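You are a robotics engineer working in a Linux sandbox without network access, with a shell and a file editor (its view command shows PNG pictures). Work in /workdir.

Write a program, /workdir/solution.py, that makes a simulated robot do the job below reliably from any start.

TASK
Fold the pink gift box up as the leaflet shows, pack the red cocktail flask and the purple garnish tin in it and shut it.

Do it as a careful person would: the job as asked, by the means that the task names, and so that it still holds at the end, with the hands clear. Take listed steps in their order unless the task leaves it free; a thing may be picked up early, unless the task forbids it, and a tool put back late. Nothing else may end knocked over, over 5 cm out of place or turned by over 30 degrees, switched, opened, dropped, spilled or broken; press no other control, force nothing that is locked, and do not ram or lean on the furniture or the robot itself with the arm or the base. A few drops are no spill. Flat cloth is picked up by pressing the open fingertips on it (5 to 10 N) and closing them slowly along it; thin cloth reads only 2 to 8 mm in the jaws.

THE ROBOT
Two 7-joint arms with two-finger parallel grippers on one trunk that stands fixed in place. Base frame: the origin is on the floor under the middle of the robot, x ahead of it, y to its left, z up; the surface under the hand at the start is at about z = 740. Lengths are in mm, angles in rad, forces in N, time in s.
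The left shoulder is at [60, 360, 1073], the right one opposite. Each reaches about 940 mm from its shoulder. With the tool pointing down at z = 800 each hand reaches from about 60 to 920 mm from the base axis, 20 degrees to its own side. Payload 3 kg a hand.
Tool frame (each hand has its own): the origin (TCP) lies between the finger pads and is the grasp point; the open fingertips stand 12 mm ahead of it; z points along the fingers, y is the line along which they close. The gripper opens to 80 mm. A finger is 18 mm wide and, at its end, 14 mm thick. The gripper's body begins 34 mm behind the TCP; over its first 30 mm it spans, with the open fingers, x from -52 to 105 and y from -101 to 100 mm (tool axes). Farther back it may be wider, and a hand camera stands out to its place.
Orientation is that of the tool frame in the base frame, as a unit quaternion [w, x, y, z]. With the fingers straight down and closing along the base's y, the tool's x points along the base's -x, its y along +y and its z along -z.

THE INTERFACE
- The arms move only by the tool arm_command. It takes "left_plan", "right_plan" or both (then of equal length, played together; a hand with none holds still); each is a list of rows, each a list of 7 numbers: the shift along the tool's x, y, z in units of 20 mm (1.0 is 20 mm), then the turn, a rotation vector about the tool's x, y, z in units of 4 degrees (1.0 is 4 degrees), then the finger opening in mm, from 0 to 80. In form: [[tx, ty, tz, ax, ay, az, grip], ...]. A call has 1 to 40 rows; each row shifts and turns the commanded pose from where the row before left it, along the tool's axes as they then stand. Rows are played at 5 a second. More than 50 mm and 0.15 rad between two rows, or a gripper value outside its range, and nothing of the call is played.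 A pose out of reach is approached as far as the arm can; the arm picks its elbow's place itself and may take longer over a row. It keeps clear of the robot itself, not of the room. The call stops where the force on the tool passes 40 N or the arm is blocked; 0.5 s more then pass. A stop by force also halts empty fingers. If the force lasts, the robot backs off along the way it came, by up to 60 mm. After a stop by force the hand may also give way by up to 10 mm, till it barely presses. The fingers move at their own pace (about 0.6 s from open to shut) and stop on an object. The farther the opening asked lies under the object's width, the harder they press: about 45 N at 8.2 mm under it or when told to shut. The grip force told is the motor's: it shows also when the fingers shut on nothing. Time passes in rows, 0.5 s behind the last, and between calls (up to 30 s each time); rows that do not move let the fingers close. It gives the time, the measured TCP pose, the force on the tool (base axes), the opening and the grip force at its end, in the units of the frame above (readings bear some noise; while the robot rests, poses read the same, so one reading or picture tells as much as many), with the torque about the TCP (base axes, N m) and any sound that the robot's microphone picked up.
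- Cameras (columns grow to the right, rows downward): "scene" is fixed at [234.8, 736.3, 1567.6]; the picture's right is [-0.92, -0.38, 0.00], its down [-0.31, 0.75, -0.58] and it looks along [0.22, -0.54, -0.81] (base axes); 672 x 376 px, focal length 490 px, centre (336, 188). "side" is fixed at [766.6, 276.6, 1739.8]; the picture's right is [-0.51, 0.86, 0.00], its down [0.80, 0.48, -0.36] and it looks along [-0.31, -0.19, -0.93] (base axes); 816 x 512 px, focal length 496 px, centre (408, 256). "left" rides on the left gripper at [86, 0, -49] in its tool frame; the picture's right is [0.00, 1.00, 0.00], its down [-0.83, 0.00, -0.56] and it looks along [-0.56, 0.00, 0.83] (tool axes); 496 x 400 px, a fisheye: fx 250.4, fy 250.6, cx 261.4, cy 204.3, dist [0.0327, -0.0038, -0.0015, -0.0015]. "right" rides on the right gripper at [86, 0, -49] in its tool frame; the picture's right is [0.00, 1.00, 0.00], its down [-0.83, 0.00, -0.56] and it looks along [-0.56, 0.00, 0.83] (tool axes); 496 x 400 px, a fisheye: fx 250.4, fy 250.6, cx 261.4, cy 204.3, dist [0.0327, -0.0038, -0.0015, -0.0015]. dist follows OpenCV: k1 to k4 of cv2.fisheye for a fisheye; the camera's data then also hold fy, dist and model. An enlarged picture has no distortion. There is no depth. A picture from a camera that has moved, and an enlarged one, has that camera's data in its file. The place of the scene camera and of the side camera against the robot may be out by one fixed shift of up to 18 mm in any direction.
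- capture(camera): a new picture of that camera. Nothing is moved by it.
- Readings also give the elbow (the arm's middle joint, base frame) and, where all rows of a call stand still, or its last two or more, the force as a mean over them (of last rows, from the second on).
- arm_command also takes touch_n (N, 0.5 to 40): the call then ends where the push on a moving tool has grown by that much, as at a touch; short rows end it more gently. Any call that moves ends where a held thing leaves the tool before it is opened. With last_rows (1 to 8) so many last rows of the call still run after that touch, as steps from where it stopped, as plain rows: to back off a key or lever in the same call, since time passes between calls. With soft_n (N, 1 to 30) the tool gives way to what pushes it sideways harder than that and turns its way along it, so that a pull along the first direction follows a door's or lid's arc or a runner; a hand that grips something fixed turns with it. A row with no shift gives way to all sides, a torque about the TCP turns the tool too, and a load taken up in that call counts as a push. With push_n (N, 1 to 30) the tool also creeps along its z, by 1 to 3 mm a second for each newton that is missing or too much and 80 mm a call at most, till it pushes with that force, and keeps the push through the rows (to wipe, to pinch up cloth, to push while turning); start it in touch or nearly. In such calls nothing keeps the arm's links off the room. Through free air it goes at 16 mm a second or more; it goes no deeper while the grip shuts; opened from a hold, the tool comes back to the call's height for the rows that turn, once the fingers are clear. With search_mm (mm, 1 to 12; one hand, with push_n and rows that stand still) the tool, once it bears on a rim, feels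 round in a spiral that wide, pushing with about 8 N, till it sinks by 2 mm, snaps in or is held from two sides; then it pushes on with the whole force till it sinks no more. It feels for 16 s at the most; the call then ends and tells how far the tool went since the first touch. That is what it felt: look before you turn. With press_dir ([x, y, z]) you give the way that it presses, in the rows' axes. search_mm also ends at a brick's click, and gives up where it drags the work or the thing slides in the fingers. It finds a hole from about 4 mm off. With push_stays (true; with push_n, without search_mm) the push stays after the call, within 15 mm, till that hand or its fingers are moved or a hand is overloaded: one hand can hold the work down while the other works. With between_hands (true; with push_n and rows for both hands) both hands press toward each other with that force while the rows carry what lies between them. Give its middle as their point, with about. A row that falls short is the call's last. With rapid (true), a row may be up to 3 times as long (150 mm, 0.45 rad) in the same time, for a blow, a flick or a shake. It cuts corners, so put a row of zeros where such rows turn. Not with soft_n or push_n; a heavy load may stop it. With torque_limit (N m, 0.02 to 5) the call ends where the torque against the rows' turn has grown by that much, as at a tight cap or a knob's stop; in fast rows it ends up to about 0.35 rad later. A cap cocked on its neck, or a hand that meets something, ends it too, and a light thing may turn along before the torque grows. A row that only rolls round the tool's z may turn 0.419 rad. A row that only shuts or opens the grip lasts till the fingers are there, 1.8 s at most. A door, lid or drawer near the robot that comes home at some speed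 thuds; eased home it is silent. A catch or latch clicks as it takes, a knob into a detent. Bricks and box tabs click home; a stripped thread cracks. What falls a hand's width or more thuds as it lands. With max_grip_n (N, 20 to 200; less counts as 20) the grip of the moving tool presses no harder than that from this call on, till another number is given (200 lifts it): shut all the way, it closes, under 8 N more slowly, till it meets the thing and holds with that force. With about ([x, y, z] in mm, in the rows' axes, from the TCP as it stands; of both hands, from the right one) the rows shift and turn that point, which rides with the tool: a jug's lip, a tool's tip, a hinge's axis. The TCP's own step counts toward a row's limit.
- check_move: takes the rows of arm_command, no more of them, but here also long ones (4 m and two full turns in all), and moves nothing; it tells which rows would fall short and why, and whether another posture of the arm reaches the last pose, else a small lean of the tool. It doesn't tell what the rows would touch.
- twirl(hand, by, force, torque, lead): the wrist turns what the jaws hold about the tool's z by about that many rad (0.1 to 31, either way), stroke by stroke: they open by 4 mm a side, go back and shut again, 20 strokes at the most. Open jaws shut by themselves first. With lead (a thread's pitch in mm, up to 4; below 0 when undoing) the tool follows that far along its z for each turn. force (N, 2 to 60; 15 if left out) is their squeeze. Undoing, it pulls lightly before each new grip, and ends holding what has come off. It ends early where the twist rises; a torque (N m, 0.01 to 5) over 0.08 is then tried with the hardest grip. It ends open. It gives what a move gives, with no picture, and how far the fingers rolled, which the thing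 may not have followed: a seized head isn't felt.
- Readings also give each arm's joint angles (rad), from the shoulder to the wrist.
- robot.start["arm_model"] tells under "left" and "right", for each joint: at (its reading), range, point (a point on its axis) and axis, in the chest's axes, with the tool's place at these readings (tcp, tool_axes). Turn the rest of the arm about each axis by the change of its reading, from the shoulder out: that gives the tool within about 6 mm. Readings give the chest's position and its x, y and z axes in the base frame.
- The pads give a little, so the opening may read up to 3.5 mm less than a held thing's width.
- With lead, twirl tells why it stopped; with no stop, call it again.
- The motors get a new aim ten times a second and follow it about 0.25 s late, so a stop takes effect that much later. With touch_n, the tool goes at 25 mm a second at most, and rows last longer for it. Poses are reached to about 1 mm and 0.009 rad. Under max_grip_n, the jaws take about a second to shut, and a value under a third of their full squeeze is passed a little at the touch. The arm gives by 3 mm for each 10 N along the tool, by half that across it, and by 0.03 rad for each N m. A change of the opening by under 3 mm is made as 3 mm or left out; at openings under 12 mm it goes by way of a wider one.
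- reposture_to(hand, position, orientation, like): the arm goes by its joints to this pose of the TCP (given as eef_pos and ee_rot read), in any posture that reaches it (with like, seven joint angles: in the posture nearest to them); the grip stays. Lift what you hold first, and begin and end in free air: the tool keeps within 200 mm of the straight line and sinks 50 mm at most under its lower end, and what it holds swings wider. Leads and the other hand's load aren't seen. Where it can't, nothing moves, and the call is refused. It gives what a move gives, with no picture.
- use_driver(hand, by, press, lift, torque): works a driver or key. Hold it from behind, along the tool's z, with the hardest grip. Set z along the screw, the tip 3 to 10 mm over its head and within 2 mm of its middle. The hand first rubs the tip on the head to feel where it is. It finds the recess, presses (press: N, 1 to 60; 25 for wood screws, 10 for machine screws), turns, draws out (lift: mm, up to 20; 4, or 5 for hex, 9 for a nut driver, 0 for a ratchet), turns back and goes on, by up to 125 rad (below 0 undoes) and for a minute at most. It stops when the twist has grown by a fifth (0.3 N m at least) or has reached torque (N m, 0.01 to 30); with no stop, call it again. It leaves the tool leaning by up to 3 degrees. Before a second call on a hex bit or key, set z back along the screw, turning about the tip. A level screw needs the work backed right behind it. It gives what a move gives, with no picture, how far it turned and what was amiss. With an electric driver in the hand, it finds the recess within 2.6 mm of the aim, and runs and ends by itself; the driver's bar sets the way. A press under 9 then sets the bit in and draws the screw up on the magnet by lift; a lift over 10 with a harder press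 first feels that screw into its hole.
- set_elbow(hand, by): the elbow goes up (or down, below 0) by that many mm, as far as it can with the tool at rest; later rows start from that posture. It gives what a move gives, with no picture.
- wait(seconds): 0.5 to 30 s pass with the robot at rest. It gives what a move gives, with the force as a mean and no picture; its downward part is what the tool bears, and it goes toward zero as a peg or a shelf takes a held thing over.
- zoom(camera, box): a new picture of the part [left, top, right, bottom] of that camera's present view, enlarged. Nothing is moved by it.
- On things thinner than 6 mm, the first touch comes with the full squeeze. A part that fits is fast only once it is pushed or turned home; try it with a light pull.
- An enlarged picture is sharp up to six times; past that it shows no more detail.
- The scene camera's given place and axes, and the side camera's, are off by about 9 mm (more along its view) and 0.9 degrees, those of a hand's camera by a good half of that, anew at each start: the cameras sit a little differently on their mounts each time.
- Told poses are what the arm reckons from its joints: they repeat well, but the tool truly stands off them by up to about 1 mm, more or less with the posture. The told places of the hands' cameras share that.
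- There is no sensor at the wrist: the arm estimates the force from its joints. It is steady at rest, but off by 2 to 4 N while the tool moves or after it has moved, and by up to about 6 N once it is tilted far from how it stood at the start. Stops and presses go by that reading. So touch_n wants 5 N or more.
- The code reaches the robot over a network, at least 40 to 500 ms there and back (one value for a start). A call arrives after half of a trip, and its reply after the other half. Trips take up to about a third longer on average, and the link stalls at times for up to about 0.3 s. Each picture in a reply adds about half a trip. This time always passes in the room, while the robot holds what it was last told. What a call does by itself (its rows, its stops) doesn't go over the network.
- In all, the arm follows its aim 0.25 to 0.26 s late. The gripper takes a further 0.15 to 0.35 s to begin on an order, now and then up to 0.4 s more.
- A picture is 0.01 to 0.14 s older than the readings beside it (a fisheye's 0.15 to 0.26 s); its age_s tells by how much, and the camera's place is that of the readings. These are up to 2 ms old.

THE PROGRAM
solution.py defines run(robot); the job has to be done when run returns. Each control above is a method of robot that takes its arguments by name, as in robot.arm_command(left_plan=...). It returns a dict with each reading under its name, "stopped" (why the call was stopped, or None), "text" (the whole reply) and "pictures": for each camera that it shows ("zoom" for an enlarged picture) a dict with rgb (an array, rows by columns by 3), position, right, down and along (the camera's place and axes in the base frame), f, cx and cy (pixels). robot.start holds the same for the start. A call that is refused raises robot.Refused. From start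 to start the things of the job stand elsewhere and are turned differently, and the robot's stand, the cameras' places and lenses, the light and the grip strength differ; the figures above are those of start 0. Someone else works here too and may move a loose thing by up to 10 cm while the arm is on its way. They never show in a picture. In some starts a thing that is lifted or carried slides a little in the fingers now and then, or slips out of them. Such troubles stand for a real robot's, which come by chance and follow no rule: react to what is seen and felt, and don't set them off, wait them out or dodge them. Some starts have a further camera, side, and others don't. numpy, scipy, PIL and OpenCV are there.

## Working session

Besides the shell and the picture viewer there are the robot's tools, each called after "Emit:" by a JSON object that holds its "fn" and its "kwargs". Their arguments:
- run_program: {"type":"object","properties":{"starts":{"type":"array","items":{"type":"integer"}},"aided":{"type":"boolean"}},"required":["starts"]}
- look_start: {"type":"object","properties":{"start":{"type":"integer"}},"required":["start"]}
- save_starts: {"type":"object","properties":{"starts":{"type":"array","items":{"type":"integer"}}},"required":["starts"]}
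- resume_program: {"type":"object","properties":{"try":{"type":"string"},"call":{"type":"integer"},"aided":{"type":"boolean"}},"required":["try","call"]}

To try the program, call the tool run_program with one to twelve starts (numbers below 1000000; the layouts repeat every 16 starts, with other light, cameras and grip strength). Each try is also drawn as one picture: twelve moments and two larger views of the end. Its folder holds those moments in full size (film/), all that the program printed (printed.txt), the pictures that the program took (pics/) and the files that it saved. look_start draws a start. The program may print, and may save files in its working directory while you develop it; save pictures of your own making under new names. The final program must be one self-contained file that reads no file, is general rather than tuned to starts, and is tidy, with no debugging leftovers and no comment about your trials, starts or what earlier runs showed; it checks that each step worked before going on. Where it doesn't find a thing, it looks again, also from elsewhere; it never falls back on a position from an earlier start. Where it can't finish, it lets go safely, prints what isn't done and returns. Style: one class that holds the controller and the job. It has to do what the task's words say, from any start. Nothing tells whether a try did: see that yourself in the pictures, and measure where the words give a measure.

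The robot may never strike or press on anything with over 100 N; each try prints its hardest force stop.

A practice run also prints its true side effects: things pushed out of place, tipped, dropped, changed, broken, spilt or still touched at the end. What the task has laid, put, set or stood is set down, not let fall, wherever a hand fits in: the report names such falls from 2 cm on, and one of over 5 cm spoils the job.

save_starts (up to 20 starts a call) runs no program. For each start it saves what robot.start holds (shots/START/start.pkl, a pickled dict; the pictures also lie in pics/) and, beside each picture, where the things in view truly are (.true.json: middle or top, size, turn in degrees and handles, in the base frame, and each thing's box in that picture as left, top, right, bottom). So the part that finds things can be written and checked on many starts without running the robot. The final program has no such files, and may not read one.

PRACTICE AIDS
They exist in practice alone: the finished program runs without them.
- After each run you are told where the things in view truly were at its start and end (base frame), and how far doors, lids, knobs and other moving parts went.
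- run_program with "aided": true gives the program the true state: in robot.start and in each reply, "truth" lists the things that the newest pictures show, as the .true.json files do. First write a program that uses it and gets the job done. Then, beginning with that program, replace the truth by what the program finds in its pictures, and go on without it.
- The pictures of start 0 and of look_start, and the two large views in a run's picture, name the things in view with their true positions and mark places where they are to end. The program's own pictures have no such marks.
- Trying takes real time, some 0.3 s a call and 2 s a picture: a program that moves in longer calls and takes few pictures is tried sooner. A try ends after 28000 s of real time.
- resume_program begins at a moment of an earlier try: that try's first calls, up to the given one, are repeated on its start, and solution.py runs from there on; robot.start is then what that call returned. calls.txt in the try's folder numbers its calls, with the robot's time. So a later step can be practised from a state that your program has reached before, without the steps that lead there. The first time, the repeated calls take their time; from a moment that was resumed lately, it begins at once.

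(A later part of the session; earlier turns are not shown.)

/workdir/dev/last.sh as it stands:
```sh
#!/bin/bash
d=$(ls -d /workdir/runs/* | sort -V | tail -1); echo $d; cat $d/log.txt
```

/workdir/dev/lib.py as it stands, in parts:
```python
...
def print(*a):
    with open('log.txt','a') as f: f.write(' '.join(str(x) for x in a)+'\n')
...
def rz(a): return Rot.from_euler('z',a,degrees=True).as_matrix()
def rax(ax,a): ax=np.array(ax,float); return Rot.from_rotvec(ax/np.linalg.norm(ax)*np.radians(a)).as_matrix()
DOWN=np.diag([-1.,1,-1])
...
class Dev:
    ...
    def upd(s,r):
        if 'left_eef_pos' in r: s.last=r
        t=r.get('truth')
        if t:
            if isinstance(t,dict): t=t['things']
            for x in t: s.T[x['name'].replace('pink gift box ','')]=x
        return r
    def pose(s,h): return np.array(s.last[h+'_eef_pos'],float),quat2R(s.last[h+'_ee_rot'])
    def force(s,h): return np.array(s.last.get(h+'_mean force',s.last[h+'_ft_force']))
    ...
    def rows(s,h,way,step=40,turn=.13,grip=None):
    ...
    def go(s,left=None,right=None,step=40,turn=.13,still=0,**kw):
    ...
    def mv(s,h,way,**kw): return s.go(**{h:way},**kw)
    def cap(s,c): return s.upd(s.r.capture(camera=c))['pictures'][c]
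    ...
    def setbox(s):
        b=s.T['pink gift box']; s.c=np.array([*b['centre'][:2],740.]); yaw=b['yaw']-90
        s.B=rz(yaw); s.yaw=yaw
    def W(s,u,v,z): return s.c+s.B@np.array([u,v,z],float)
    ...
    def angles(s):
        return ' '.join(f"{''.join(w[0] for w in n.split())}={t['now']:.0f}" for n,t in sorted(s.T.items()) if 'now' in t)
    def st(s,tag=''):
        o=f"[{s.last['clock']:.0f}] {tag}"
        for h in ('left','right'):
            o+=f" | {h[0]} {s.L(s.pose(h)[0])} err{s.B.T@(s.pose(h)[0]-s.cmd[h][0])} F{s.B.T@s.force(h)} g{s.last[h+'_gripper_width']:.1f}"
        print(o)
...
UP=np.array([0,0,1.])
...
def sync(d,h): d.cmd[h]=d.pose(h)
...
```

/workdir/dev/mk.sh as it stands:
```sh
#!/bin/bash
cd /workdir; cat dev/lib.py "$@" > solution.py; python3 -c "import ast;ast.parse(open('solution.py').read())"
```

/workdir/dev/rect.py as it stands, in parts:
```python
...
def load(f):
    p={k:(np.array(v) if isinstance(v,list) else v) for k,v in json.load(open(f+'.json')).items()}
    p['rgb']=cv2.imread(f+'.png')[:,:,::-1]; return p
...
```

View /workdir/dev/a.png

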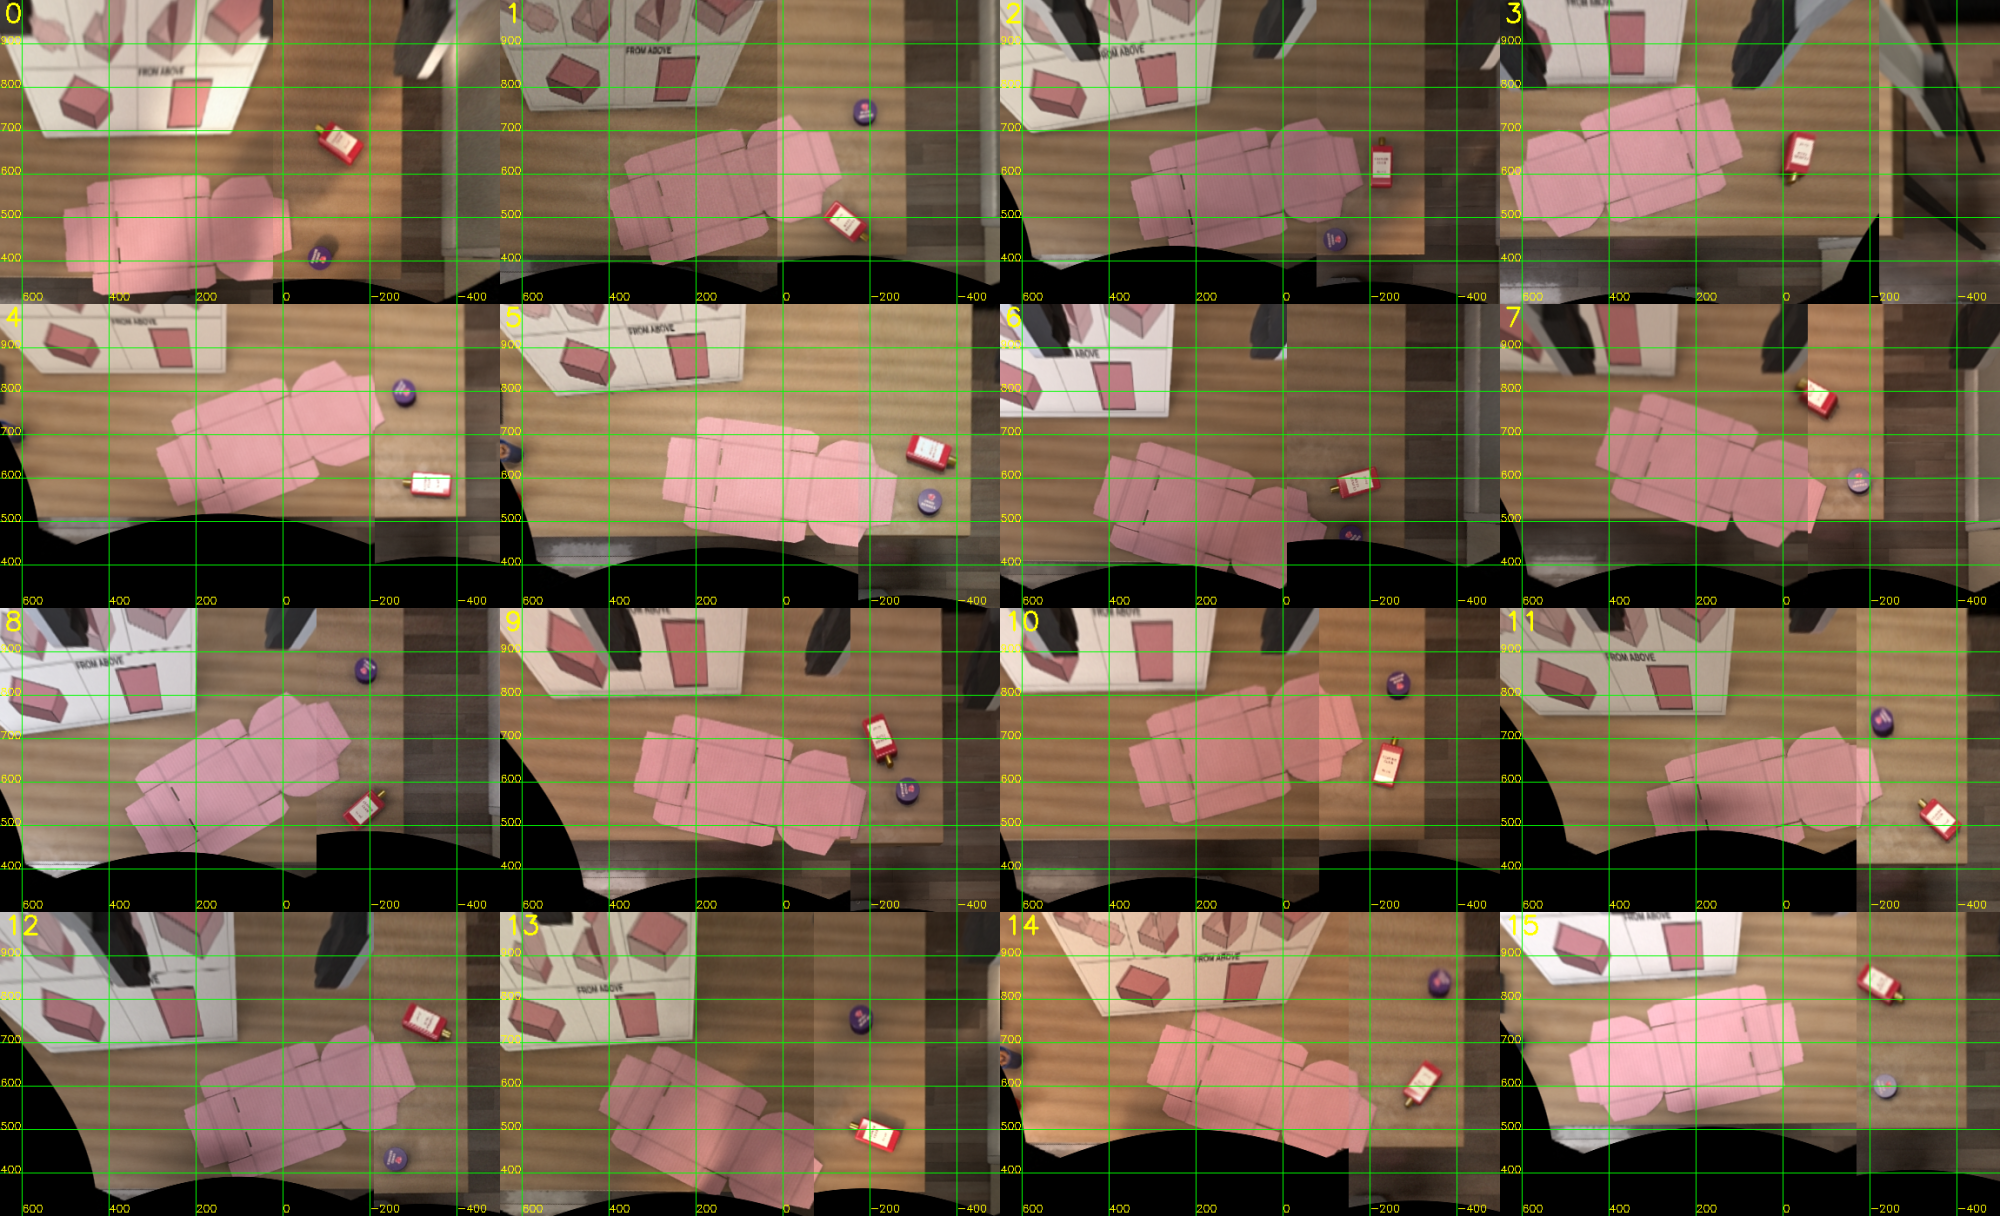

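View /workdir/start0/pics/000_scene.png

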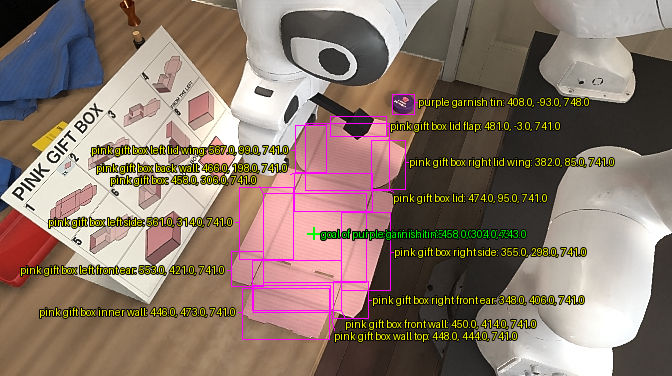

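```bash
cd /workdir && cat runs/010_start5/log.txt; ls runs/010_start5 runs/010_start5/*; cat runs/010_start5/calls.txt | head -60
```

```text
[9] hold | l [259.3 127.4 260.5] err[-0.6  1.   0.5] F[-0.4  0.   2.1] g79.9 | r [-99.8   0.   15. ] err[0. 0. 0.] F[-3.7  6.7 23.2] g79.9
box [589.0, 75.0, 741.0] 172.0 0
left hand would fall short: row 2 (row 2: the arm would meet the other arm; short by 196.0 mm and 0.0 rad; no clear posture reaches the last pose from here; it does with the tool turned by [-0.524, 0.0, 0.0] rad about the base axes) dict_keys(['stopped', 'text', 'left hand would fall short', 'truth', 'pictures'])
[16] edge | l [  20.8 -137.5   13. ] err[ 0.8 -2.7  1.5] F[-3.  -7.5  1.6] g0.0 | r [-99.1  -0.1  15.1] err[ 0.7 -0.1  0.1] F[-3.9  6.4 23.8] g79.9
[18] arc | l [  21.6 -121.9   48.9] err[ 1.6 -2.3  2.5] F[-0.4 -1.1  2.3] g0.0 | r [-98.1   0.5  15.1] err[1.6 0.5 0.1] F[-2.8  6.7 24.8] g79.9
left side 3.5 2 -> bw=0 fw=-0 iw=-0 lbe=1 lfe=-0 llw=0 ls=36 l=0 lf=-0 rbe=1 rfe=-0 rlw=0 rs=0 wt=-0 box [586.0, 77.0, 741.0] 173.0 0
   rest bw=0 fw=-0 iw=-0 lbe=1 lfe=-0 llw=0 ls=14 l=0 lf=-0 rbe=1 rfe=-0 rlw=0 rs=0 wt=-0
  NOTE left hand out of reach, approached as far as the arm can: row 3 (row 3: the arm would meet the other arm; short by 23.0 mm and 0.0 rad)
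  SHORT left 230.6 0.01
  SHORT left 232.1 0.01
[24] edge | l [ 15.5 -65.5 128.6] err[0. 0. 0.] F[-0.7  0.5 -0.1] g0.0 | r [-100.6   -0.5   15.1] err[1.9 0.1 0.1] F[-1.4  6.  24.5] g79.9
  NOTE left hand out of reach, approached as far as the arm can: row 1 (row 1: the arm would meet the other arm; short by 32.0 mm and 0.0 rad)
  SHORT left 197.9 0.0
[25] arc | l [ 16.2 -61.2 126.7] err[0. 0. 0.] F[-1.2 -1.2  4.2] g0.0 | r [-100.6   -0.5   15.1] err[1.9 0.1 0.1] F[-2.   6.2 25.2] g79.9
right side 3.5 2 -> bw=0 fw=-0 iw=-0 lbe=1 lfe=-0 llw=0 ls=14 l=0 lf=-0 rbe=1 rfe=-0 rlw=0 rs=0 wt=-0 box [587.0, 78.0, 741.0] 173.0 0
  NOTE left hand out of reach, approached as far as the arm can: row 1 (row 1: the arm would meet the other arm; short by 25.0 mm and 0.0 rad)
  SHORT left 93.4 0.0
   rest bw=0 fw=-0 iw=-0 lbe=1 lfe=-0 llw=0 ls=14 l=0 lf=-0 rbe=1 rfe=-0 rlw=0 rs=0 wt=-0
  NOTE left hand out of reach, approached as far as the arm can: row 1 (row 1: the arm would meet the other arm; short by 14.0 mm and 0.105 rad)
  SHORT left 223.5 1.56
  NOTE left hand out of reach, approached as far as the arm can: row 3 (row 3: the arm would meet the other arm; short by 3.0 mm and 0.017 rad)
  SHORT left 221.7 1.56
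[29] edge | l [ 16.8 -61.  126.3] err[0. 0. 0.] F[-2.  -2.6  5.1] g0.0 | r [-100.5   -0.5   15.1] err[2.  0.1 0.1] F[-1.   5.5 24.1] g79.9
  NOTE left hand out of reach, approached as far as the arm can: row 1 (row 1: the arm would meet the other arm; short by 18.0 mm and 0.122 rad)
  SHORT left 170.1 1.56
[30] arc | l [ 16.8 -61.  126.3] err[0. 0. 0.] F[-2.  -2.7  5.1] g0.0 | r [-100.5   -0.5   15.1] err[2.  0.1 0.1] F[-1.1  5.6 24.1] g79.9
inner wall 3.5 0 -> bw=0 fw=-0 iw=-0 lbe=1 lfe=-0 llw=0 ls=14 l=0 lf=-0 rbe=1 rfe=-0 rlw=0 rs=0 wt=-0 box [587.0, 78.0, 741.0] 173.0 0
   rest bw=0 fw=-0 iw=-0 lbe=1 lfe=-0 llw=0 ls=14 l=0 lf=-0 rbe=1 rfe=-0 rlw=0 rs=0 wt=-0
  SHORT right 12.5 0.0
runs/010_start5/calls.txt
runs/010_start5/film.png
runs/010_start5/log.txt
runs/010_start5/printed.txt
runs/010_start5/solution.py

runs/010_start5:
calls.txt
film
film.png
log.txt
pics
printed.txt
solution.py

runs/010_start5/film:
00_0s.png
01_6s.png
02_6s.png
03_14s.png
04_14s.png
05_20s.png
06_20s.png
07_26s.png
08_26s.png
09_32s.png
10_32s.png
11_36s.png

runs/010_start5/pics:
000_left.json
000_left.png
000_right.json
000_right.png
000_scene.json
000_scene.png
000_side.json
000_side.png
001_left.json
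001_left.png
1 0.1 s capture
2 2.2 s arm_command
3 5.9 s arm_command
4 7.3 s arm_command
5 9.2 s arm_command
6 9.4 s check_move
7 13.7 s arm_command
8 15.7 s arm_command
9 17.7 s arm_command
10 19.9 s arm_command
11 21.2 s arm_command
12 22.2 s arm_command
13 23.0 s arm_command
14 24.1 s arm_command
15 24.9 s arm_command
16 25.9 s arm_command
17 26.7 s arm_command
18 28.2 s arm_command
19 29.4 s arm_command
20 30.3 s arm_command
21 31.7 s arm_command
22 33.2 s arm_command
23 36.2 s arm_command
```

```bash
cd /workdir
cat > dev/p2.py <<'EOF'
PIV={'pink gift box':((0,0),[]),'left side':((0,-76.5),[]),'right side':((0,76.5),[]),'front wall':((81.5,0),[]),'back wall':((-81.5,0),[]),
 'lid':((-134.5,0),['back wall']),'lid flap':((-287.5,0),['back wall','lid']),'wall top':((134.5,0),['front wall']),'inner wall':((141.3,0),['front wall','wall top'])}
def fitbox(d):
    A=[];Bq=[]
    for n,(p,par) in PIV.items():
        if n in d.fresh and all(abs(d.T[q]['now'])<4 for q in par):
            A.append(p); Bq.append(d.T[n].get('pivot',d.T[n]['centre'])[:2])
    A=np.array(A,float);Bq=np.array(Bq,float)
    if len(A)<3: d.setbox(); return
    a=A-A.mean(0);b=Bq-Bq.mean(0)
    d.yaw=np.degrees(np.arctan2((a[:,0]*b[:,1]-a[:,1]*b[:,0]).sum(),(a*b).sum())); d.B=rz(d.yaw)
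    d.c=np.array([*(Bq.mean(0)-d.B[:2,:2]@A.mean(0)),740.])
def tool(d,P,az,lu=0,lv=0,tip=(0,0,12)):
    # camera toward box azimuth az; wrist leans toward +u by lu, toward +v by lv
    R=d.B@rax([1,0,0],-lv)@rax([0,1,0],lu)@rz(az+180)@DOWN
    return d.W(*P)-R@np.array(tip,float),R
def low(d,P,az,lu=0,lv=0):
    # pose whose lowest fingertip corner is at P
    R=tool(d,P,az,lu,lv)[1]
    return tool(d,P,az,lu,lv,(-8.8*np.sign(R[2,0]) if abs(R[2,0])>.05 else 0,0,12))
def check(d,left=None,right=None):
    cmd,g=dict(d.cmd),dict(d.grip)
    P={h:d.rows(h,w,1e4,1.5) for h,w in (('left',left),('right',right)) if w is not None}
    d.cmd,d.grip=cmd,g
    n=max(len(p) for p in P.values())
    r=d.r.check_move(**{h+'_plan':p+[[0,0,0,0,0,0,p[-1][6]]]*(n-len(p)) for h,p in P.items()})
    return [k+': '+str(v) for k,v in r.items() if 'short' in k]
def rep(d,tag):
    fitbox(d); print(f"[{d.last['clock']:.0f}]",tag,d.angles(),'| box',d.c[:2],round(d.yaw,1),d.T['pink gift box']['tilt'],d.T['pink gift box']['centre'][2])
def hold(d,h,P,az,lu=0,force=25,w=80):
    d.mv(h,[(*low(d,(*P,110),az,lu),w),low(d,(*P,8),az,lu)])
    d.mv(h,[low(d,(*P,0),az,lu)],step=2)
    R=d.cmd[h][1]
    d.go(**{h:[]},still=6,push_n=force,push_stays=True,press_dir=[float(x) for x in R.T@-UP]); d.st('hold'); rep(d,'held')
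def leave(d,h,dz=120,grip=None):
    if grip is not None: d.grip[h]=grip; d.go(**{h:[]},still=2)
    p,R=d.cmd[h]; d.mv(h,[(p+UP*dz,R)],still=1); sync(d,h)
def prise(d,h,name,H,n,L,az,tops,over=3.5,spiral=3,lu=0,lv=0,zt=None):
    H=np.array([*H,0.]); N=np.array([*n,0.]); R=tool(d,H,az,lu,lv)[1]; m=R.T@d.B@N
    tip=(-8.8*np.sign(m[0]),0,12) if abs(m[0])>abs(m[1]) else (-8.8*np.sign(R[2,0])*(abs(R[2,0])>.05),-14.3*np.sign(m[1]),12)
    def at(r,z): return tool(d,H+N*r+UP*z,az,lu,lv,tip)
    d.mv(h,[(*at(L+6,100),0),at(L+6,10)],still=1); sync(d,h)
    d.mv(h,[at(L+6,-1),at(L-over,-0.5)],step=3); d.st('edge')
    zt=zt or .68*L; way=[]
    for a in (7,14,21,28,35,42):
        t=np.radians(a); r=L-over-spiral*a/42
        way.append(at(r*np.cos(t)+1.*np.sin(t),min(zt,1.5+r*np.sin(t)-1.*np.cos(t))))
    def face(a):
        t=np.radians(a); return at(L*np.cos(t)+1.4*np.sin(t) if a<90 else (zt-1.5)/np.tan(t)+1.4/np.sin(t),zt)
    for top in tops:
        d.mv(h,way+[face(top)],step=10); d.st('arc'); rep(d,f'{name} at {top}'); way=[]
        d.mv(h,[face(top-35)],step=10); rep(d,'  back')
    leave(d,h,80); rep(d,'  rest')
def pinch(d,h,H,n,a,az,r=35,lu=0,grip=200):
    pass
EOF
python3 - <<'EOF'
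import re
s=open('/workdir/dev/lib.py').read()
s=s.replace("""            for x in t: s.T""","""            s.fresh={x['name'].replace('pink gift box ','') for x in t}
            for x in t: s.T""")
open('/workdir/dev/lib.py','w').write(s)
EOF
cat > dev/e7.py <<'EOF'
def run(robot):
    d=Dev(robot); d.cap('left'); rep(d,'start')
    d.mv('left',[([450,380,1000],DOWN)])
    for lu in (-20,-30,-40):
      for az in (0,180):
        print(lu,az,check(d,right=[low(d,(-30,-55,110),az,lu),low(d,(-30,-55,3),az,lu)],left=[d.cmd['left']]*2+[tool(d,(30,140,100),90),tool(d,(30,140,0),90),tool(d,(30,65,36),90)]))
    hold(d,'right',(-30,-55),0,-35)
    prise(d,'left','right side',(30,76.5),(0,1),53,90,[70,90,105,115])
    d.upd(d.r.wait(seconds=10)); rep(d,'later')
    leave(d,'right')
    d.cap('side')
EOF
dev/mk.sh dev/p2.py dev/e7.py
```

```text
(no output)
```

Emit:
{"fn": "run_program", "kwargs": {"starts": [5], "aided": true}}

```text
start 5: the program crashed; ended at 0 s after 1 calls; force stops 0; side effects: none; picture: runs/011_start5/film.png
truly, at the start (base frame, mm): pink gift box middle [588.0, 75.0, 741.0], turned 172.0 degrees; red cocktail flask middle [637.0, -339.0, 749.0], turned 161.0 degrees; pink gift box inside top [588.0, 73.0, 743.0], turned 172.0 degrees; purple garnish tin middle [532.0, -333.0, 748.0], turned -108.0 degrees; pink gift box lid flap middle [543.0, -231.0, 741.0], turned to 0.0 degrees (shut 90.0, open 0.0); pink gift box right lid wing middle [466.0, -124.0, 741.0], turned to 0.0 degrees (shut 90.0, open 0.0); pink gift box lid middle [558.0, -134.0, 741.0], turned to 0.0 degrees (shut 90.0, open 0.0); pink gift box left lid wing middle [649.0, -151.0, 741.0], turned to 0.0 degrees (shut 90.0, open 0.0); pink gift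 box front wall middle [604.0, 182.0, 741.0], turned to -0.0 degrees (shut 90.0, open 0.0); pink gift box wall top middle [608.0, 212.0, 741.0], turned to -0.0 degrees (shut 90.0, open 0.0); pink gift box inner wall middle [613.0, 241.0, 741.0], turned to -0.0 degrees (shut 90.0, open 0.0); pink gift box left front ear middle [706.0, 167.0, 741.0], turned to -0.0 degrees (shut 90.0, open 0.0); pink gift box left side middle [690.0, 60.0, 741.0], turned to -0.0 degrees (shut 90.0, open 0.0); pink gift box right front ear middle [502.0, 196.0, 741.0], turned to -0.0 degrees (shut 90.0, open 0.0); pink gift box right side middle [486.0, 90.0, 741.0], turned to -0.0 degrees (shut 90.0, open 0.0); pink gift box right back ear middle [471.0, -16.0, 741.0], turned to 0.0 degrees (shut 90.0, open 0.0)
truly, at the end (base frame, mm): pink gift box middle [588.0, 75.0, 741.0], turned 172.0 degrees; red cocktail flask middle [637.0, -339.0, 749.0], turned 161.0 degrees; pink gift box inside top [588.0, 73.0, 743.0], turned 172.0 degrees; purple garnish tin middle [532.0, -333.0, 748.0], turned -108.0 degrees; pink gift box lid flap middle [543.0, -231.0, 741.0], turned to 0.0 degrees (shut 90.0, open 0.0); pink gift box right lid wing middle [466.0, -124.0, 741.0], turned to 0.0 degrees (shut 90.0, open 0.0); pink gift box lid middle [558.0, -134.0, 741.0], turned to 0.0 degrees (shut 90.0, open 0.0); pink gift box left lid wing middle [649.0, -151.0, 741.0], turned to 0.0 degrees (shut 90.0, open 0.0); pink gift box front wall middle [604.0, 182.0, 741.0], turned to -0.0 degrees (shut 90.0, open 0.0); pink gift box wall top middle [608.0, 212.0, 741.0], turned to -0.0 degrees (shut 90.0, open 0.0); pink gift box inner wall middle [613.0, 241.0, 741.0], turned to -0.0 degrees (shut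 90.0, open 0.0); pink gift box left front ear middle [706.0, 167.0, 741.0], turned to -0.0 degrees (shut 90.0, open 0.0); pink gift box left side middle [690.0, 60.0, 741.0], turned to -0.0 degrees (shut 90.0, open 0.0); pink gift box right front ear middle [502.0, 196.0, 741.0], turned to -0.0 degrees (shut 90.0, open 0.0); pink gift box right side middle [486.0, 90.0, 741.0], turned to -0.0 degrees (shut 90.0, open 0.0); pink gift box right back ear middle [471.0, -16.0, 741.0], turned to 0.0 degrees (shut 90.0, open 0.0)
truly, parts that move: pink gift box lid flap turns from 90 (shut) to 0 (open) degrees: 0 at the start, 0 to 0 on the way, 0 at the end; pink gift box right lid wing turns from 90 (shut) to 0 (open) degrees: 0 at the start, 0 to 0 on the way, 0 at the end; pink gift box lid turns from 90 (shut) to 0 (open) degrees: 0 at the start, 0 to 0 on the way, 0 at the end; pink gift box left lid wing turns from 90 (shut) to 0 (open) degrees: 0 at the start, 0 to 0 on the way, 0 at the end; pink gift box front wall turns from 90 (shut) to 0 (open) degrees: -0 at the start, -0 to -0 on the way, -0 at the end; pink gift box wall top turns from 90 (shut) to 0 (open) degrees: -0 at the start, -0 to -0 on the way, -0 at the end; pink gift box inner wall turns from 90 (shut) to 0 (open) degrees: -0 at the start, -0 to -0 on the way, -0 at the end; pink gift box left front ear turns from 90 (shut) to 0 (open) degrees: -0 at the start, -0 to -0 on the way, -0 at the end
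Traceback (most recent call last):
  File "solution.py", line 151, in run
    d=Dev(robot); d.cap('left'); rep(d,'start')
                                 ~~~^^^^^^^^^^^
  File "solution.py", line 123, in rep
    fitbox(d); print(f"[{d.last['clock']:.0f}]",tag,d.angles(),'| box',d.c[:2],round(d.yaw,1),d.T['pink gift box']['tilt'],d.T['pink gift box']['centre'][2])
    ~~~~~~^^^
  File "solution.py", line 100, in fitbox
    if n in d.fresh and all(abs(d.T[q]['now'])<4 for q in par):
                        ~~~^^^^^^^^^^^^^^^^^^^^^^^^^^^^^^^^^^^
  File "solution.py", line 100, in <genexpr>
    if n in d.fresh and all(abs(d.T[q]['now'])<4 for q in par):
                                ~~~^^^
KeyError: 'back wall'
```

```bash
cd /workdir && dev/last.sh
```

```text
/workdir/runs/011_start5cat: /workdir/runs/011_start5/log.txt: No such file or directory
```

```bash
cd /workdir && sed -i "s/all(abs(d.T\[q\]\['now'\])<4 for q in par)/all(abs(d.T.get(q,{'now':0})['now'])<4 for q in par)/" dev/p2.py && cat > dev/mock.py <<'EOF'
# kinematic stand-in to catch slips in solution.py before a real try
import sys,pickle,json,runpy,os,numpy as np
from scipy.spatial.transform import Rotation as Rot
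s=sys.argv[1] if len(sys.argv)>1 else '5'
class R:
    class Refused(Exception): pass
    def __init__(m):
        m.start=pickle.load(open(f'/workdir/shots/{s}/start.pkl','rb')); T={}
        for c in ('left','right','scene'):
            for t in json.load(open(f'/workdir/shots/{s}/pics/000_{c}.true.json'))['things']: T[t['name']]=t
        m.start['truth']=list(T.values()); m.s=dict(m.start); m.s['text']=''; m.s['stopped']=None; m.n=0
    def arm_command(m,left_plan=None,right_plan=None,**k):
        m.s=dict(m.s); m.n+=1
        for h,p in (('left',left_plan),('right',right_plan)):
            if p is None: continue
            assert 1<=len(p)<=40,len(p)
            x=np.array(m.s[h+'_eef_pos']); q=m.s[h+'_ee_rot']; M=Rot.from_quat([*q[1:],q[0]]).as_matrix()
            for r in p:
                assert np.linalg.norm(r[:3])*20<=50 and np.radians(np.linalg.norm(r[3:6])*4)<=.15 and 0<=r[6]<=80,r
                x=x+M@np.array(r[:3])*20; M=M@Rot.from_rotvec(np.radians(np.array(r[3:6])*4)).as_matrix()
            q=Rot.from_matrix(M).as_quat(); m.s[h+'_eef_pos']=list(x); m.s[h+'_ee_rot']=[q[3],*q[:3]]; m.s[h+'_gripper_width']=r[6]
        m.s['clock']+=len(left_plan or right_plan)*.2+.7
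        return m.s
    def zoom(m,camera,box): return {**m.s,'pictures':{'zoom':m.start['pictures']['scene']}}
    def __getattr__(m,n): return lambda **k: m.s
os.makedirs('/tmp/mock',exist_ok=True); os.chdir('/tmp/mock'); open('log.txt','w')
r=R(); runpy.run_path('/workdir/solution.py')['run'](r); print('mock ok',r.n,round(r.s['clock']))
EOF
sed -i 's|python3 -c .*|python3 dev/mock.py 2>\&1 \| tail -8|' dev/mk.sh; dev/mk.sh dev/p2.py dev/e7.py
```

```text
mock ok 16 30
```

Emit:
{"fn": "run_program", "kwargs": {"starts": [5], "aided": true}}

```text
start 5: the program ran to its end; ended at 41 s after 25 calls; force stops 0; side effects: none; picture: runs/012_start5/film.png
truly, at the start (base frame, mm): pink gift box middle [588.0, 75.0, 741.0], turned 172.0 degrees; red cocktail flask middle [637.0, -339.0, 749.0], turned 161.0 degrees; pink gift box inside top [588.0, 73.0, 743.0], turned 172.0 degrees; purple garnish tin middle [532.0, -333.0, 748.0], turned -108.0 degrees; pink gift box lid flap middle [543.0, -231.0, 741.0], turned to 0.0 degrees (shut 90.0, open 0.0); pink gift box right lid wing middle [466.0, -124.0, 741.0], turned to 0.0 degrees (shut 90.0, open 0.0); pink gift box lid middle [558.0, -134.0, 741.0], turned to 0.0 degrees (shut 90.0, open 0.0); pink gift box left lid wing middle [649.0, -151.0, 741.0], turned to 0.0 degrees (shut 90.0, open 0.0); pink gift box front wall middle [604.0, 182.0, 741.0], turned to -0.0 degrees (shut 90.0, open 0.0); pink gift box wall top middle [608.0, 212.0, 741.0], turned to -0.0 degrees (shut 90.0, open 0.0); pink gift box inner wall middle [613.0, 241.0, 741.0], turned to -0.0 degrees (shut 90.0, open 0.0); pink gift box left front ear middle [706.0, 167.0, 741.0], turned to -0.0 degrees (shut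 90.0, open 0.0); pink gift box left side middle [690.0, 60.0, 741.0], turned to -0.0 degrees (shut 90.0, open 0.0); pink gift box right front ear middle [502.0, 196.0, 741.0], turned to -0.0 degrees (shut 90.0, open 0.0); pink gift box right side middle [486.0, 90.0, 741.0], turned to -0.0 degrees (shut 90.0, open 0.0); pink gift box right back ear middle [471.0, -16.0, 741.0], turned to 0.0 degrees (shut 90.0, open 0.0)
truly, at the end (base frame, mm): pink gift box middle [590.0, 75.0, 742.0], turned 171.0 degrees; red cocktail flask middle [637.0, -339.0, 749.0], turned 161.0 degrees; pink gift box inside top [590.0, 73.0, 743.0], turned 171.0 degrees; purple garnish tin middle [532.0, -333.0, 748.0], turned -108.0 degrees; pink gift box right side middle [488.0, 90.0, 742.0], turned to 0.0 degrees (shut 90.0, open 0.0); pink gift box left side middle [692.0, 59.0, 742.0], turned to -0.0 degrees (shut 90.0, open 0.0); pink gift box right front ear middle [504.0, 197.0, 742.0], turned to 0.0 degrees (shut 90.0, open 0.0); pink gift box left back ear middle [676.0, -47.0, 742.0], turned to 0.1 degrees (shut 90.0, open 0.0); pink gift box back wall middle [574.0, -32.0, 742.0], turned to 0.0 degrees (shut 90.0, open 0.0); pink gift box front wall middle [606.0, 182.0, 742.0], turned to 0.0 degrees (shut 90.0, open 0.0); pink gift box right back ear middle [472.0, -16.0, 742.0], turned to 0.1 degrees (shut 90.0, open 0.0); pink gift box left front ear middle [708.0, 166.0, 742.0], turned to 0.0 degrees (shut 90.0, open 0.0); pink gift box wall top middle [611.0, 211.0, 742.0], turned to -0.0 degrees (shut 90.0, open 0.0); pink gift box inner wall middle [615.0, 241.0, 742.0], turned to -0.0 degrees (shut 90.0, open 0.0); pink gift box left lid wing middle [649.0, -151.0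, 742.0], turned to 0.0 degrees (shut 90.0, open 0.0); pink gift box lid middle [558.0, -134.0, 742.0], turned to -0.0 degrees (shut 90.0, open 0.0)
truly, parts that move: pink gift box lid flap turns from 90 (shut) to 0 (open) degrees: 0 at the start, 0 to 0 on the way, 0 at the end; pink gift box right lid wing turns from 90 (shut) to 0 (open) degrees: 0 at the start, 0 to 0 on the way, 0 at the end; pink gift box lid turns from 90 (shut) to 0 (open) degrees: 0 at the start, 0 to 0 on the way, -0 at the end; pink gift box left lid wing turns from 90 (shut) to 0 (open) degrees: 0 at the start, 0 to 0 on the way, 0 at the end; pink gift box front wall turns from 90 (shut) to 0 (open) degrees: -0 at the start, -0 to -0 on the way, 0 at the end; pink gift box wall top turns from 90 (shut) to 0 (open) degrees: -0 at the start, -0 to -0 on the way, -0 at the end; pink gift box inner wall turns from 90 (shut) to 0 (open) degrees: -0 at the start, -0 to -0 on the way, -0 at the end; pink gift box left front ear turns from 90 (shut) to 0 (open) degrees: -0 at the start, -0 to -0 on the way, 0 at the end
```

```bash
cd /workdir && dev/last.sh
```

```text
/workdir/runs/012_start5
[0] start fw=-0 iw=-0 lfe=-0 llw=0 ls=-0 l=0 lf=0 rbe=0 rfe=-0 rlw=0 rs=-0 wt=-0 | box [588.4  75.1] 81.7 0 741.0
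-20 0 ['left hand would fall short: row 5 (row 5: the arm would meet the other arm; short by 52.0 mm and 0.0 rad; another posture of the arm reaches the last pose)']
-20 180 ['left hand would fall short: row 5 (row 5: the arm would meet the other arm; short by 8.0 mm and 0.0 rad; another posture of the arm reaches the last pose)']
-30 0 []
-30 180 []
-40 0 []
-40 180 []
[11] hold | l [281.4 182.1 260.5] err[-0.3  1.1  0.5] F[-2.2  1.9  0.4] g79.9 | r [-29.4 -56.   17.8] err[0. 0. 0.] F[-0.7  5.6 22.8] g79.9
[11] held bw=0 fw=-0 iw=-0 lbe=0 lfe=0 llw=0 ls=0 l=-0 lf=0 rbe=0 rfe=-0 rlw=0 rs=0 wt=-0 | box [588.3  75. ] 81.6 0 741.0
[16] edge | l [ 30.7 137.5  12.6] err[0.7 2.7 1.1] F[-0.7  8.2  5.7] g0.0 | r [-29.3 -56.6  17.8] err[-0.  -0.4  0. ] F[-1.1  4.9 24.3] g79.9
[18] arc | l [ 30.9 105.7  48.2] err[0.9 1.  0.2] F[-1.7 -0.3  0.9] g0.0 | r [-28.9 -57.7  17.7] err[ 0.3 -1.6 -0.1] F[-1.9  3.3 23.5] g79.9
[18] right side at 70 bw=0 fw=0 iw=-0 lbe=0 lfe=0 llw=0 ls=0 l=-0 lf=0 rbe=0 rfe=0 rlw=0 rs=0 wt=-0 | box [590.   75.2] 81.5 0 741.0
[19]   back bw=0 fw=0 iw=-0 lbe=0 lfe=0 llw=0 ls=0 l=-0 lf=0 rbe=0 rfe=0 rlw=0 rs=0 wt=-0 | box [590.   75.2] 81.5 0 741.0
[21] arc | l [30.5 86.9 48. ] err[ 0.5  0.2 -0. ] F[-1.   1.6  1.5] g0.0 | r [-29.1 -56.2  17.7] err[ 0.4 -1.7 -0.1] F[-2.2  3.5 24.2] g79.9
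[21] right side at 90 bw=0 fw=0 iw=-0 lbe=0 lfe=0 llw=0 ls=0 l=-0 lf=0 rbe=0 rfe=0 rlw=0 rs=0 wt=-0 | box [590.   75.2] 81.5 0 741.0
[22]   back bw=0 fw=0 iw=-0 lbe=0 lfe=0 llw=0 ls=0 l=-0 lf=0 rbe=0 rfe=0 rlw=0 rs=0 wt=-0 | box [590.   75.2] 81.5 0 741.0
[24] arc | l [30.6 78.2 48.6] err[0.6 0.7 0.6] F[-0.   0.8 -0.1] g0.0 | r [-29.1 -56.2  17.7] err[ 0.4 -1.7 -0.1] F[-0.9  4.1 25.5] g79.9
[24] right side at 105 bw=0 fw=0 iw=-0 lbe=0 lfe=0 llw=0 ls=0 l=-0 lf=0 rbe=0 rfe=0 rlw=0 rs=0 wt=-0 | box [590.   75.2] 81.5 0 741.0
[25]   back bw=0 fw=0 iw=-0 lbe=0 lfe=0 llw=0 ls=0 l=-0 lf=0 rbe=0 rfe=0 rlw=0 rs=0 wt=-0 | box [590.   75.2] 81.5 0 741.0
[27] arc | l [30.4 71.4 48.2] err[0.4 0.7 0.2] F[-2.6  0.1  1.5] g0.0 | r [-29.1 -56.2  17.7] err[ 0.4 -1.7 -0.1] F[-1.7  5.  26.8] g79.9
[27] right side at 115 bw=0 fw=0 iw=-0 lbe=0 lfe=0 llw=0 ls=0 l=-0 lf=0 rbe=0 rfe=0 rlw=0 rs=0 wt=-0 | box [590.   75.2] 81.5 0 741.0
[28]   back bw=0 fw=0 iw=-0 lbe=0 lfe=0 llw=0 ls=0 l=-0 lf=0 rbe=0 rfe=0 rlw=0 rs=0 wt=-0 | box [590.   75.2] 81.5 0 741.0
[29]   rest bw=0 fw=0 iw=-0 lbe=0 lfe=0 llw=0 ls=0 l=-0 lf=0 rbe=0 rfe=0 rlw=0 rs=0 wt=-0 | box [590.   75.2] 81.5 0 741.0
[40] later bw=0 fw=0 iw=-0 lbe=0 lfe=0 llw=0 ls=0 l=-0 lf=0 rbe=0 rfe=0 rlw=0 rs=0 wt=-0 | box [590.   75.2] 81.5 0 741.0
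  SHORT right 12.6 0.01
```

```bash
cd /workdir && cat > dev/e8.py <<'EOF'
def trial(d,face,over,tilt,rows,z0=-.5,rise=10,adv=1,u=20,h='left',name='left side',sg=-1,fine=False):
    fitbox(d); N=np.array([0,sg,0.]); H=np.array([u,sg*76.5,0.])
    az,g=(90,0) if face=='side' else (0,80) if face=='pad' else (0,0)
    lv=sg*tilt; R=tool(d,H,az,0,lv)[1]; m=R.T@d.B@N
    if face=='side': tip=(-8.8*np.sign(m[0]),0,12); th=17.6
    elif face=='pad': tip=(0,40*np.sign(m[1]),12); th=14.5
    else: tip=(0,-14.3*np.sign(m[1]),12); th=28.6
    dz=max(0,th*np.sin(np.radians(tilt)))
    def at(r,z): return tool(d,H+N*r+UP*(z+dz),az,0,lv,tip)
    L=53
    d.mv(h,[(*at(L+5,16),g),at(L+5,6)],still=1)
    d.mv(h,[at(L+5,z0),at(L-over,z0)],step=3)
    F=d.B.T@d.force(h); e=d.B.T@(d.pose(h)[0]-d.cmd[h][0]); a0=d.T[name]['now']
    if fine:
        for k in range(1,9):
            d.mv(h,[at(L-over,z0+k*.8)]); print('   ',k,d.T[name]['now'],d.B.T@d.force(h),d.B.T@(d.pose(h)[0]-d.cmd[h][0]))
    else: d.mv(h,[at(L-over-adv*(k/rows)**2,z0+(rise-z0)*k/rows) for k in range(1,rows+1)])
    print(face,'over',over,'tilt',tilt,'rows',rows,'z0',z0,'F',F,'e',e,'a0',a0,'-> angle',d.T[name]['now'],'F',d.B.T@d.force(h),'c',d.c[:2])
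    d.mv(h,[at(L+6,14)])
def run(robot):
    d=Dev(robot); d.cap('left'); rep(d,'start')
    d.mv('left',[([450,380,1000],DOWN)])
    hold(d,'right',(-45,0),180,-10,30)
    leave(d,'right',30)
    hold(d,'right',(-45,15),0,-38,30)
    print(check(d,left=[tool(d,(120,-140,100),90),tool(d,(50,-140,10),90),tool(d,(50,-140,10),0),tool(d,(50,-90,10),0)]))
    d.mv('left',[tool(d,(150,-140,100),90),tool(d,(50,-140,30),90)])
    for face,tilts in (('side',(0,-2,2)),('back',(0,)),('pad',(3,6))):
        for tilt in tilts:
            for over in (2,4,6):
                trial(d,face,over,tilt,2,u=50)
        trial(d,face,4,tilts[0],1,u=50); trial(d,face,4,tilts[0],5,u=50); trial(d,face,4,tilts[0],2,z0=-2.5,u=50)
        trial(d,face,4,tilts[0],2,u=50,fine=True)
EOF
python3 - <<'EOF'
s=open('/workdir/dev/e8.py').read()
s=s.replace("""    hold(d,'right',(-45,0),180,-10,30)
    leave(d,'right',30)
""","")
open('/workdir/dev/e8.py','w').write(s)
EOF
dev/mk.sh dev/p2.py dev/e8.py
```

```text
mock ok 146 193
```

Emit:
{"fn": "run_program", "kwargs": {"starts": [5], "aided": true}}

```text
start 5: the program ran to its end; ended at 188 s after 148 calls; force stops 0; side effects: gift box is still touched; picture: runs/013_start5/film.png
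truly, at the start (base frame, mm): pink gift box middle [588.0, 75.0, 741.0], turned 172.0 degrees; red cocktail flask middle [637.0, -339.0, 749.0], turned 161.0 degrees; pink gift box inside top [588.0, 73.0, 743.0], turned 172.0 degrees; purple garnish tin middle [532.0, -333.0, 748.0], turned -108.0 degrees; pink gift box lid flap middle [543.0, -231.0, 741.0], turned to 0.0 degrees (shut 90.0, open 0.0); pink gift box right lid wing middle [466.0, -124.0, 741.0], turned to 0.0 degrees (shut 90.0, open 0.0); pink gift box lid middle [558.0, -134.0, 741.0], turned to 0.0 degrees (shut 90.0, open 0.0); pink gift box left lid wing middle [649.0, -151.0, 741.0], turned to 0.0 degrees (shut 90.0, open 0.0); pink gift box front wall middle [604.0, 182.0, 741.0], turned to -0.0 degrees (shut 90.0, open 0.0); pink gift box wall top middle [608.0, 212.0, 741.0], turned to -0.0 degrees (shut 90.0, open 0.0); pink gift box inner wall middle [613.0, 241.0, 741.0], turned to -0.0 degrees (shut 90.0, open 0.0); pink gift box left front ear middle [706.0, 167.0, 741.0], turned to -0.0 degrees (shut 90.0, open 0.0); pink gift box left side middle [690.0, 60.0, 741.0], turned to -0.0 degrees (shut 90.0, open 0.0); pink gift box right front ear middle [502.0, 196.0, 741.0], turned to -0.0 degrees (shut 90.0, open 0.0); pink gift box right side middle [486.0, 90.0, 741.0], turned to -0.0 degrees (shut 90.0, open 0.0); pink gift box right back ear middle [471.0, -16.0, 741.0], turned to 0.0 degrees (shut 90.0, open 0.0)
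truly, at the end (base frame, mm): pink gift box middle [585.0, 79.0, 741.0], turned 174.0 degrees; red cocktail flask middle [637.0, -339.0, 749.0], turned 161.0 degrees; pink gift box inside top [585.0, 78.0, 743.0], turned 174.0 degrees; purple garnish tin middle [532.0, -333.0, 748.0], turned -108.0 degrees; pink gift box left side middle [688.0, 69.0, 742.0], turned to 1.1 degrees (shut 90.0, open 0.0); pink gift box left front ear middle [698.0, 176.0, 742.0], turned to -0.0 degrees (shut 90.0, open 0.0); pink gift box back wall middle [575.0, -28.0, 742.0], turned to 0.2 degrees (shut 90.0, open 0.0); pink gift box right side middle [482.0, 89.0, 742.0], turned to 0.2 degrees (shut 90.0, open 0.0); pink gift box right back ear middle [472.0, -18.0, 742.0], turned to 0.2 degrees (shut 90.0, open 0.0); pink gift box front wall middle [596.0, 187.0, 742.0], turned to -0.0 degrees (shut 90.0, open 0.0); pink gift box wall top middle [599.0, 217.0, 742.0], turned to -0.0 degrees (shut 90.0, open 0.0); pink gift box left back ear middle [677.0, -38.0, 742.0], turned to 0.1 degrees (shut 90.0, open 0.0); pink gift box inner wall middle [602.0, 246.0, 742.0], turned to -0.0 degrees (shut 90.0, open 0.0); pink gift box lid middle [564.0, -131.0, 742.0], turned to -0.2 degrees (shut 90.0, open 0.0); pink gift box right front ear middle [493.0, 196.0, 742.0], turned to -0.0 degrees (shut 90.0, open 0.0); pink gift box right lid wing middle [472.0, -125.0, 742.0], turned to -0.0 degrees (shut 90.0, open 0.0)
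truly, parts that move: pink gift box lid flap turns from 90 (shut) to 0 (open) degrees: 0 at the start, 0 to 0 on the way, 0 at the end; pink gift box right lid wing turns from 90 (shut) to 0 (open) degrees: 0 at the start, 0 to 0 on the way, -0 at the end; pink gift box lid turns from 90 (shut) to 0 (open) degrees: 0 at the start, -0.2 to 0 on the way, -0.2 at the end; pink gift box left lid wing turns from 90 (shut) to 0 (open) degrees: 0 at the start, 0 to 0 on the way, -0 at the end; pink gift box front wall turns from 90 (shut) to 0 (open) degrees: -0 at the start, -0 to -0 on the way, -0 at the end; pink gift box wall top turns from 90 (shut) to 0 (open) degrees: -0 at the start, -0 to -0 on the way, -0 at the end; pink gift box inner wall turns from 90 (shut) to 0 (open) degrees: -0 at the start, -0 to -0 on the way, -0 at the end; pink gift box left front ear turns from 90 (shut) to 0 (open) degrees: -0 at the start, -0 to -0 on the way, -0 at the end
```

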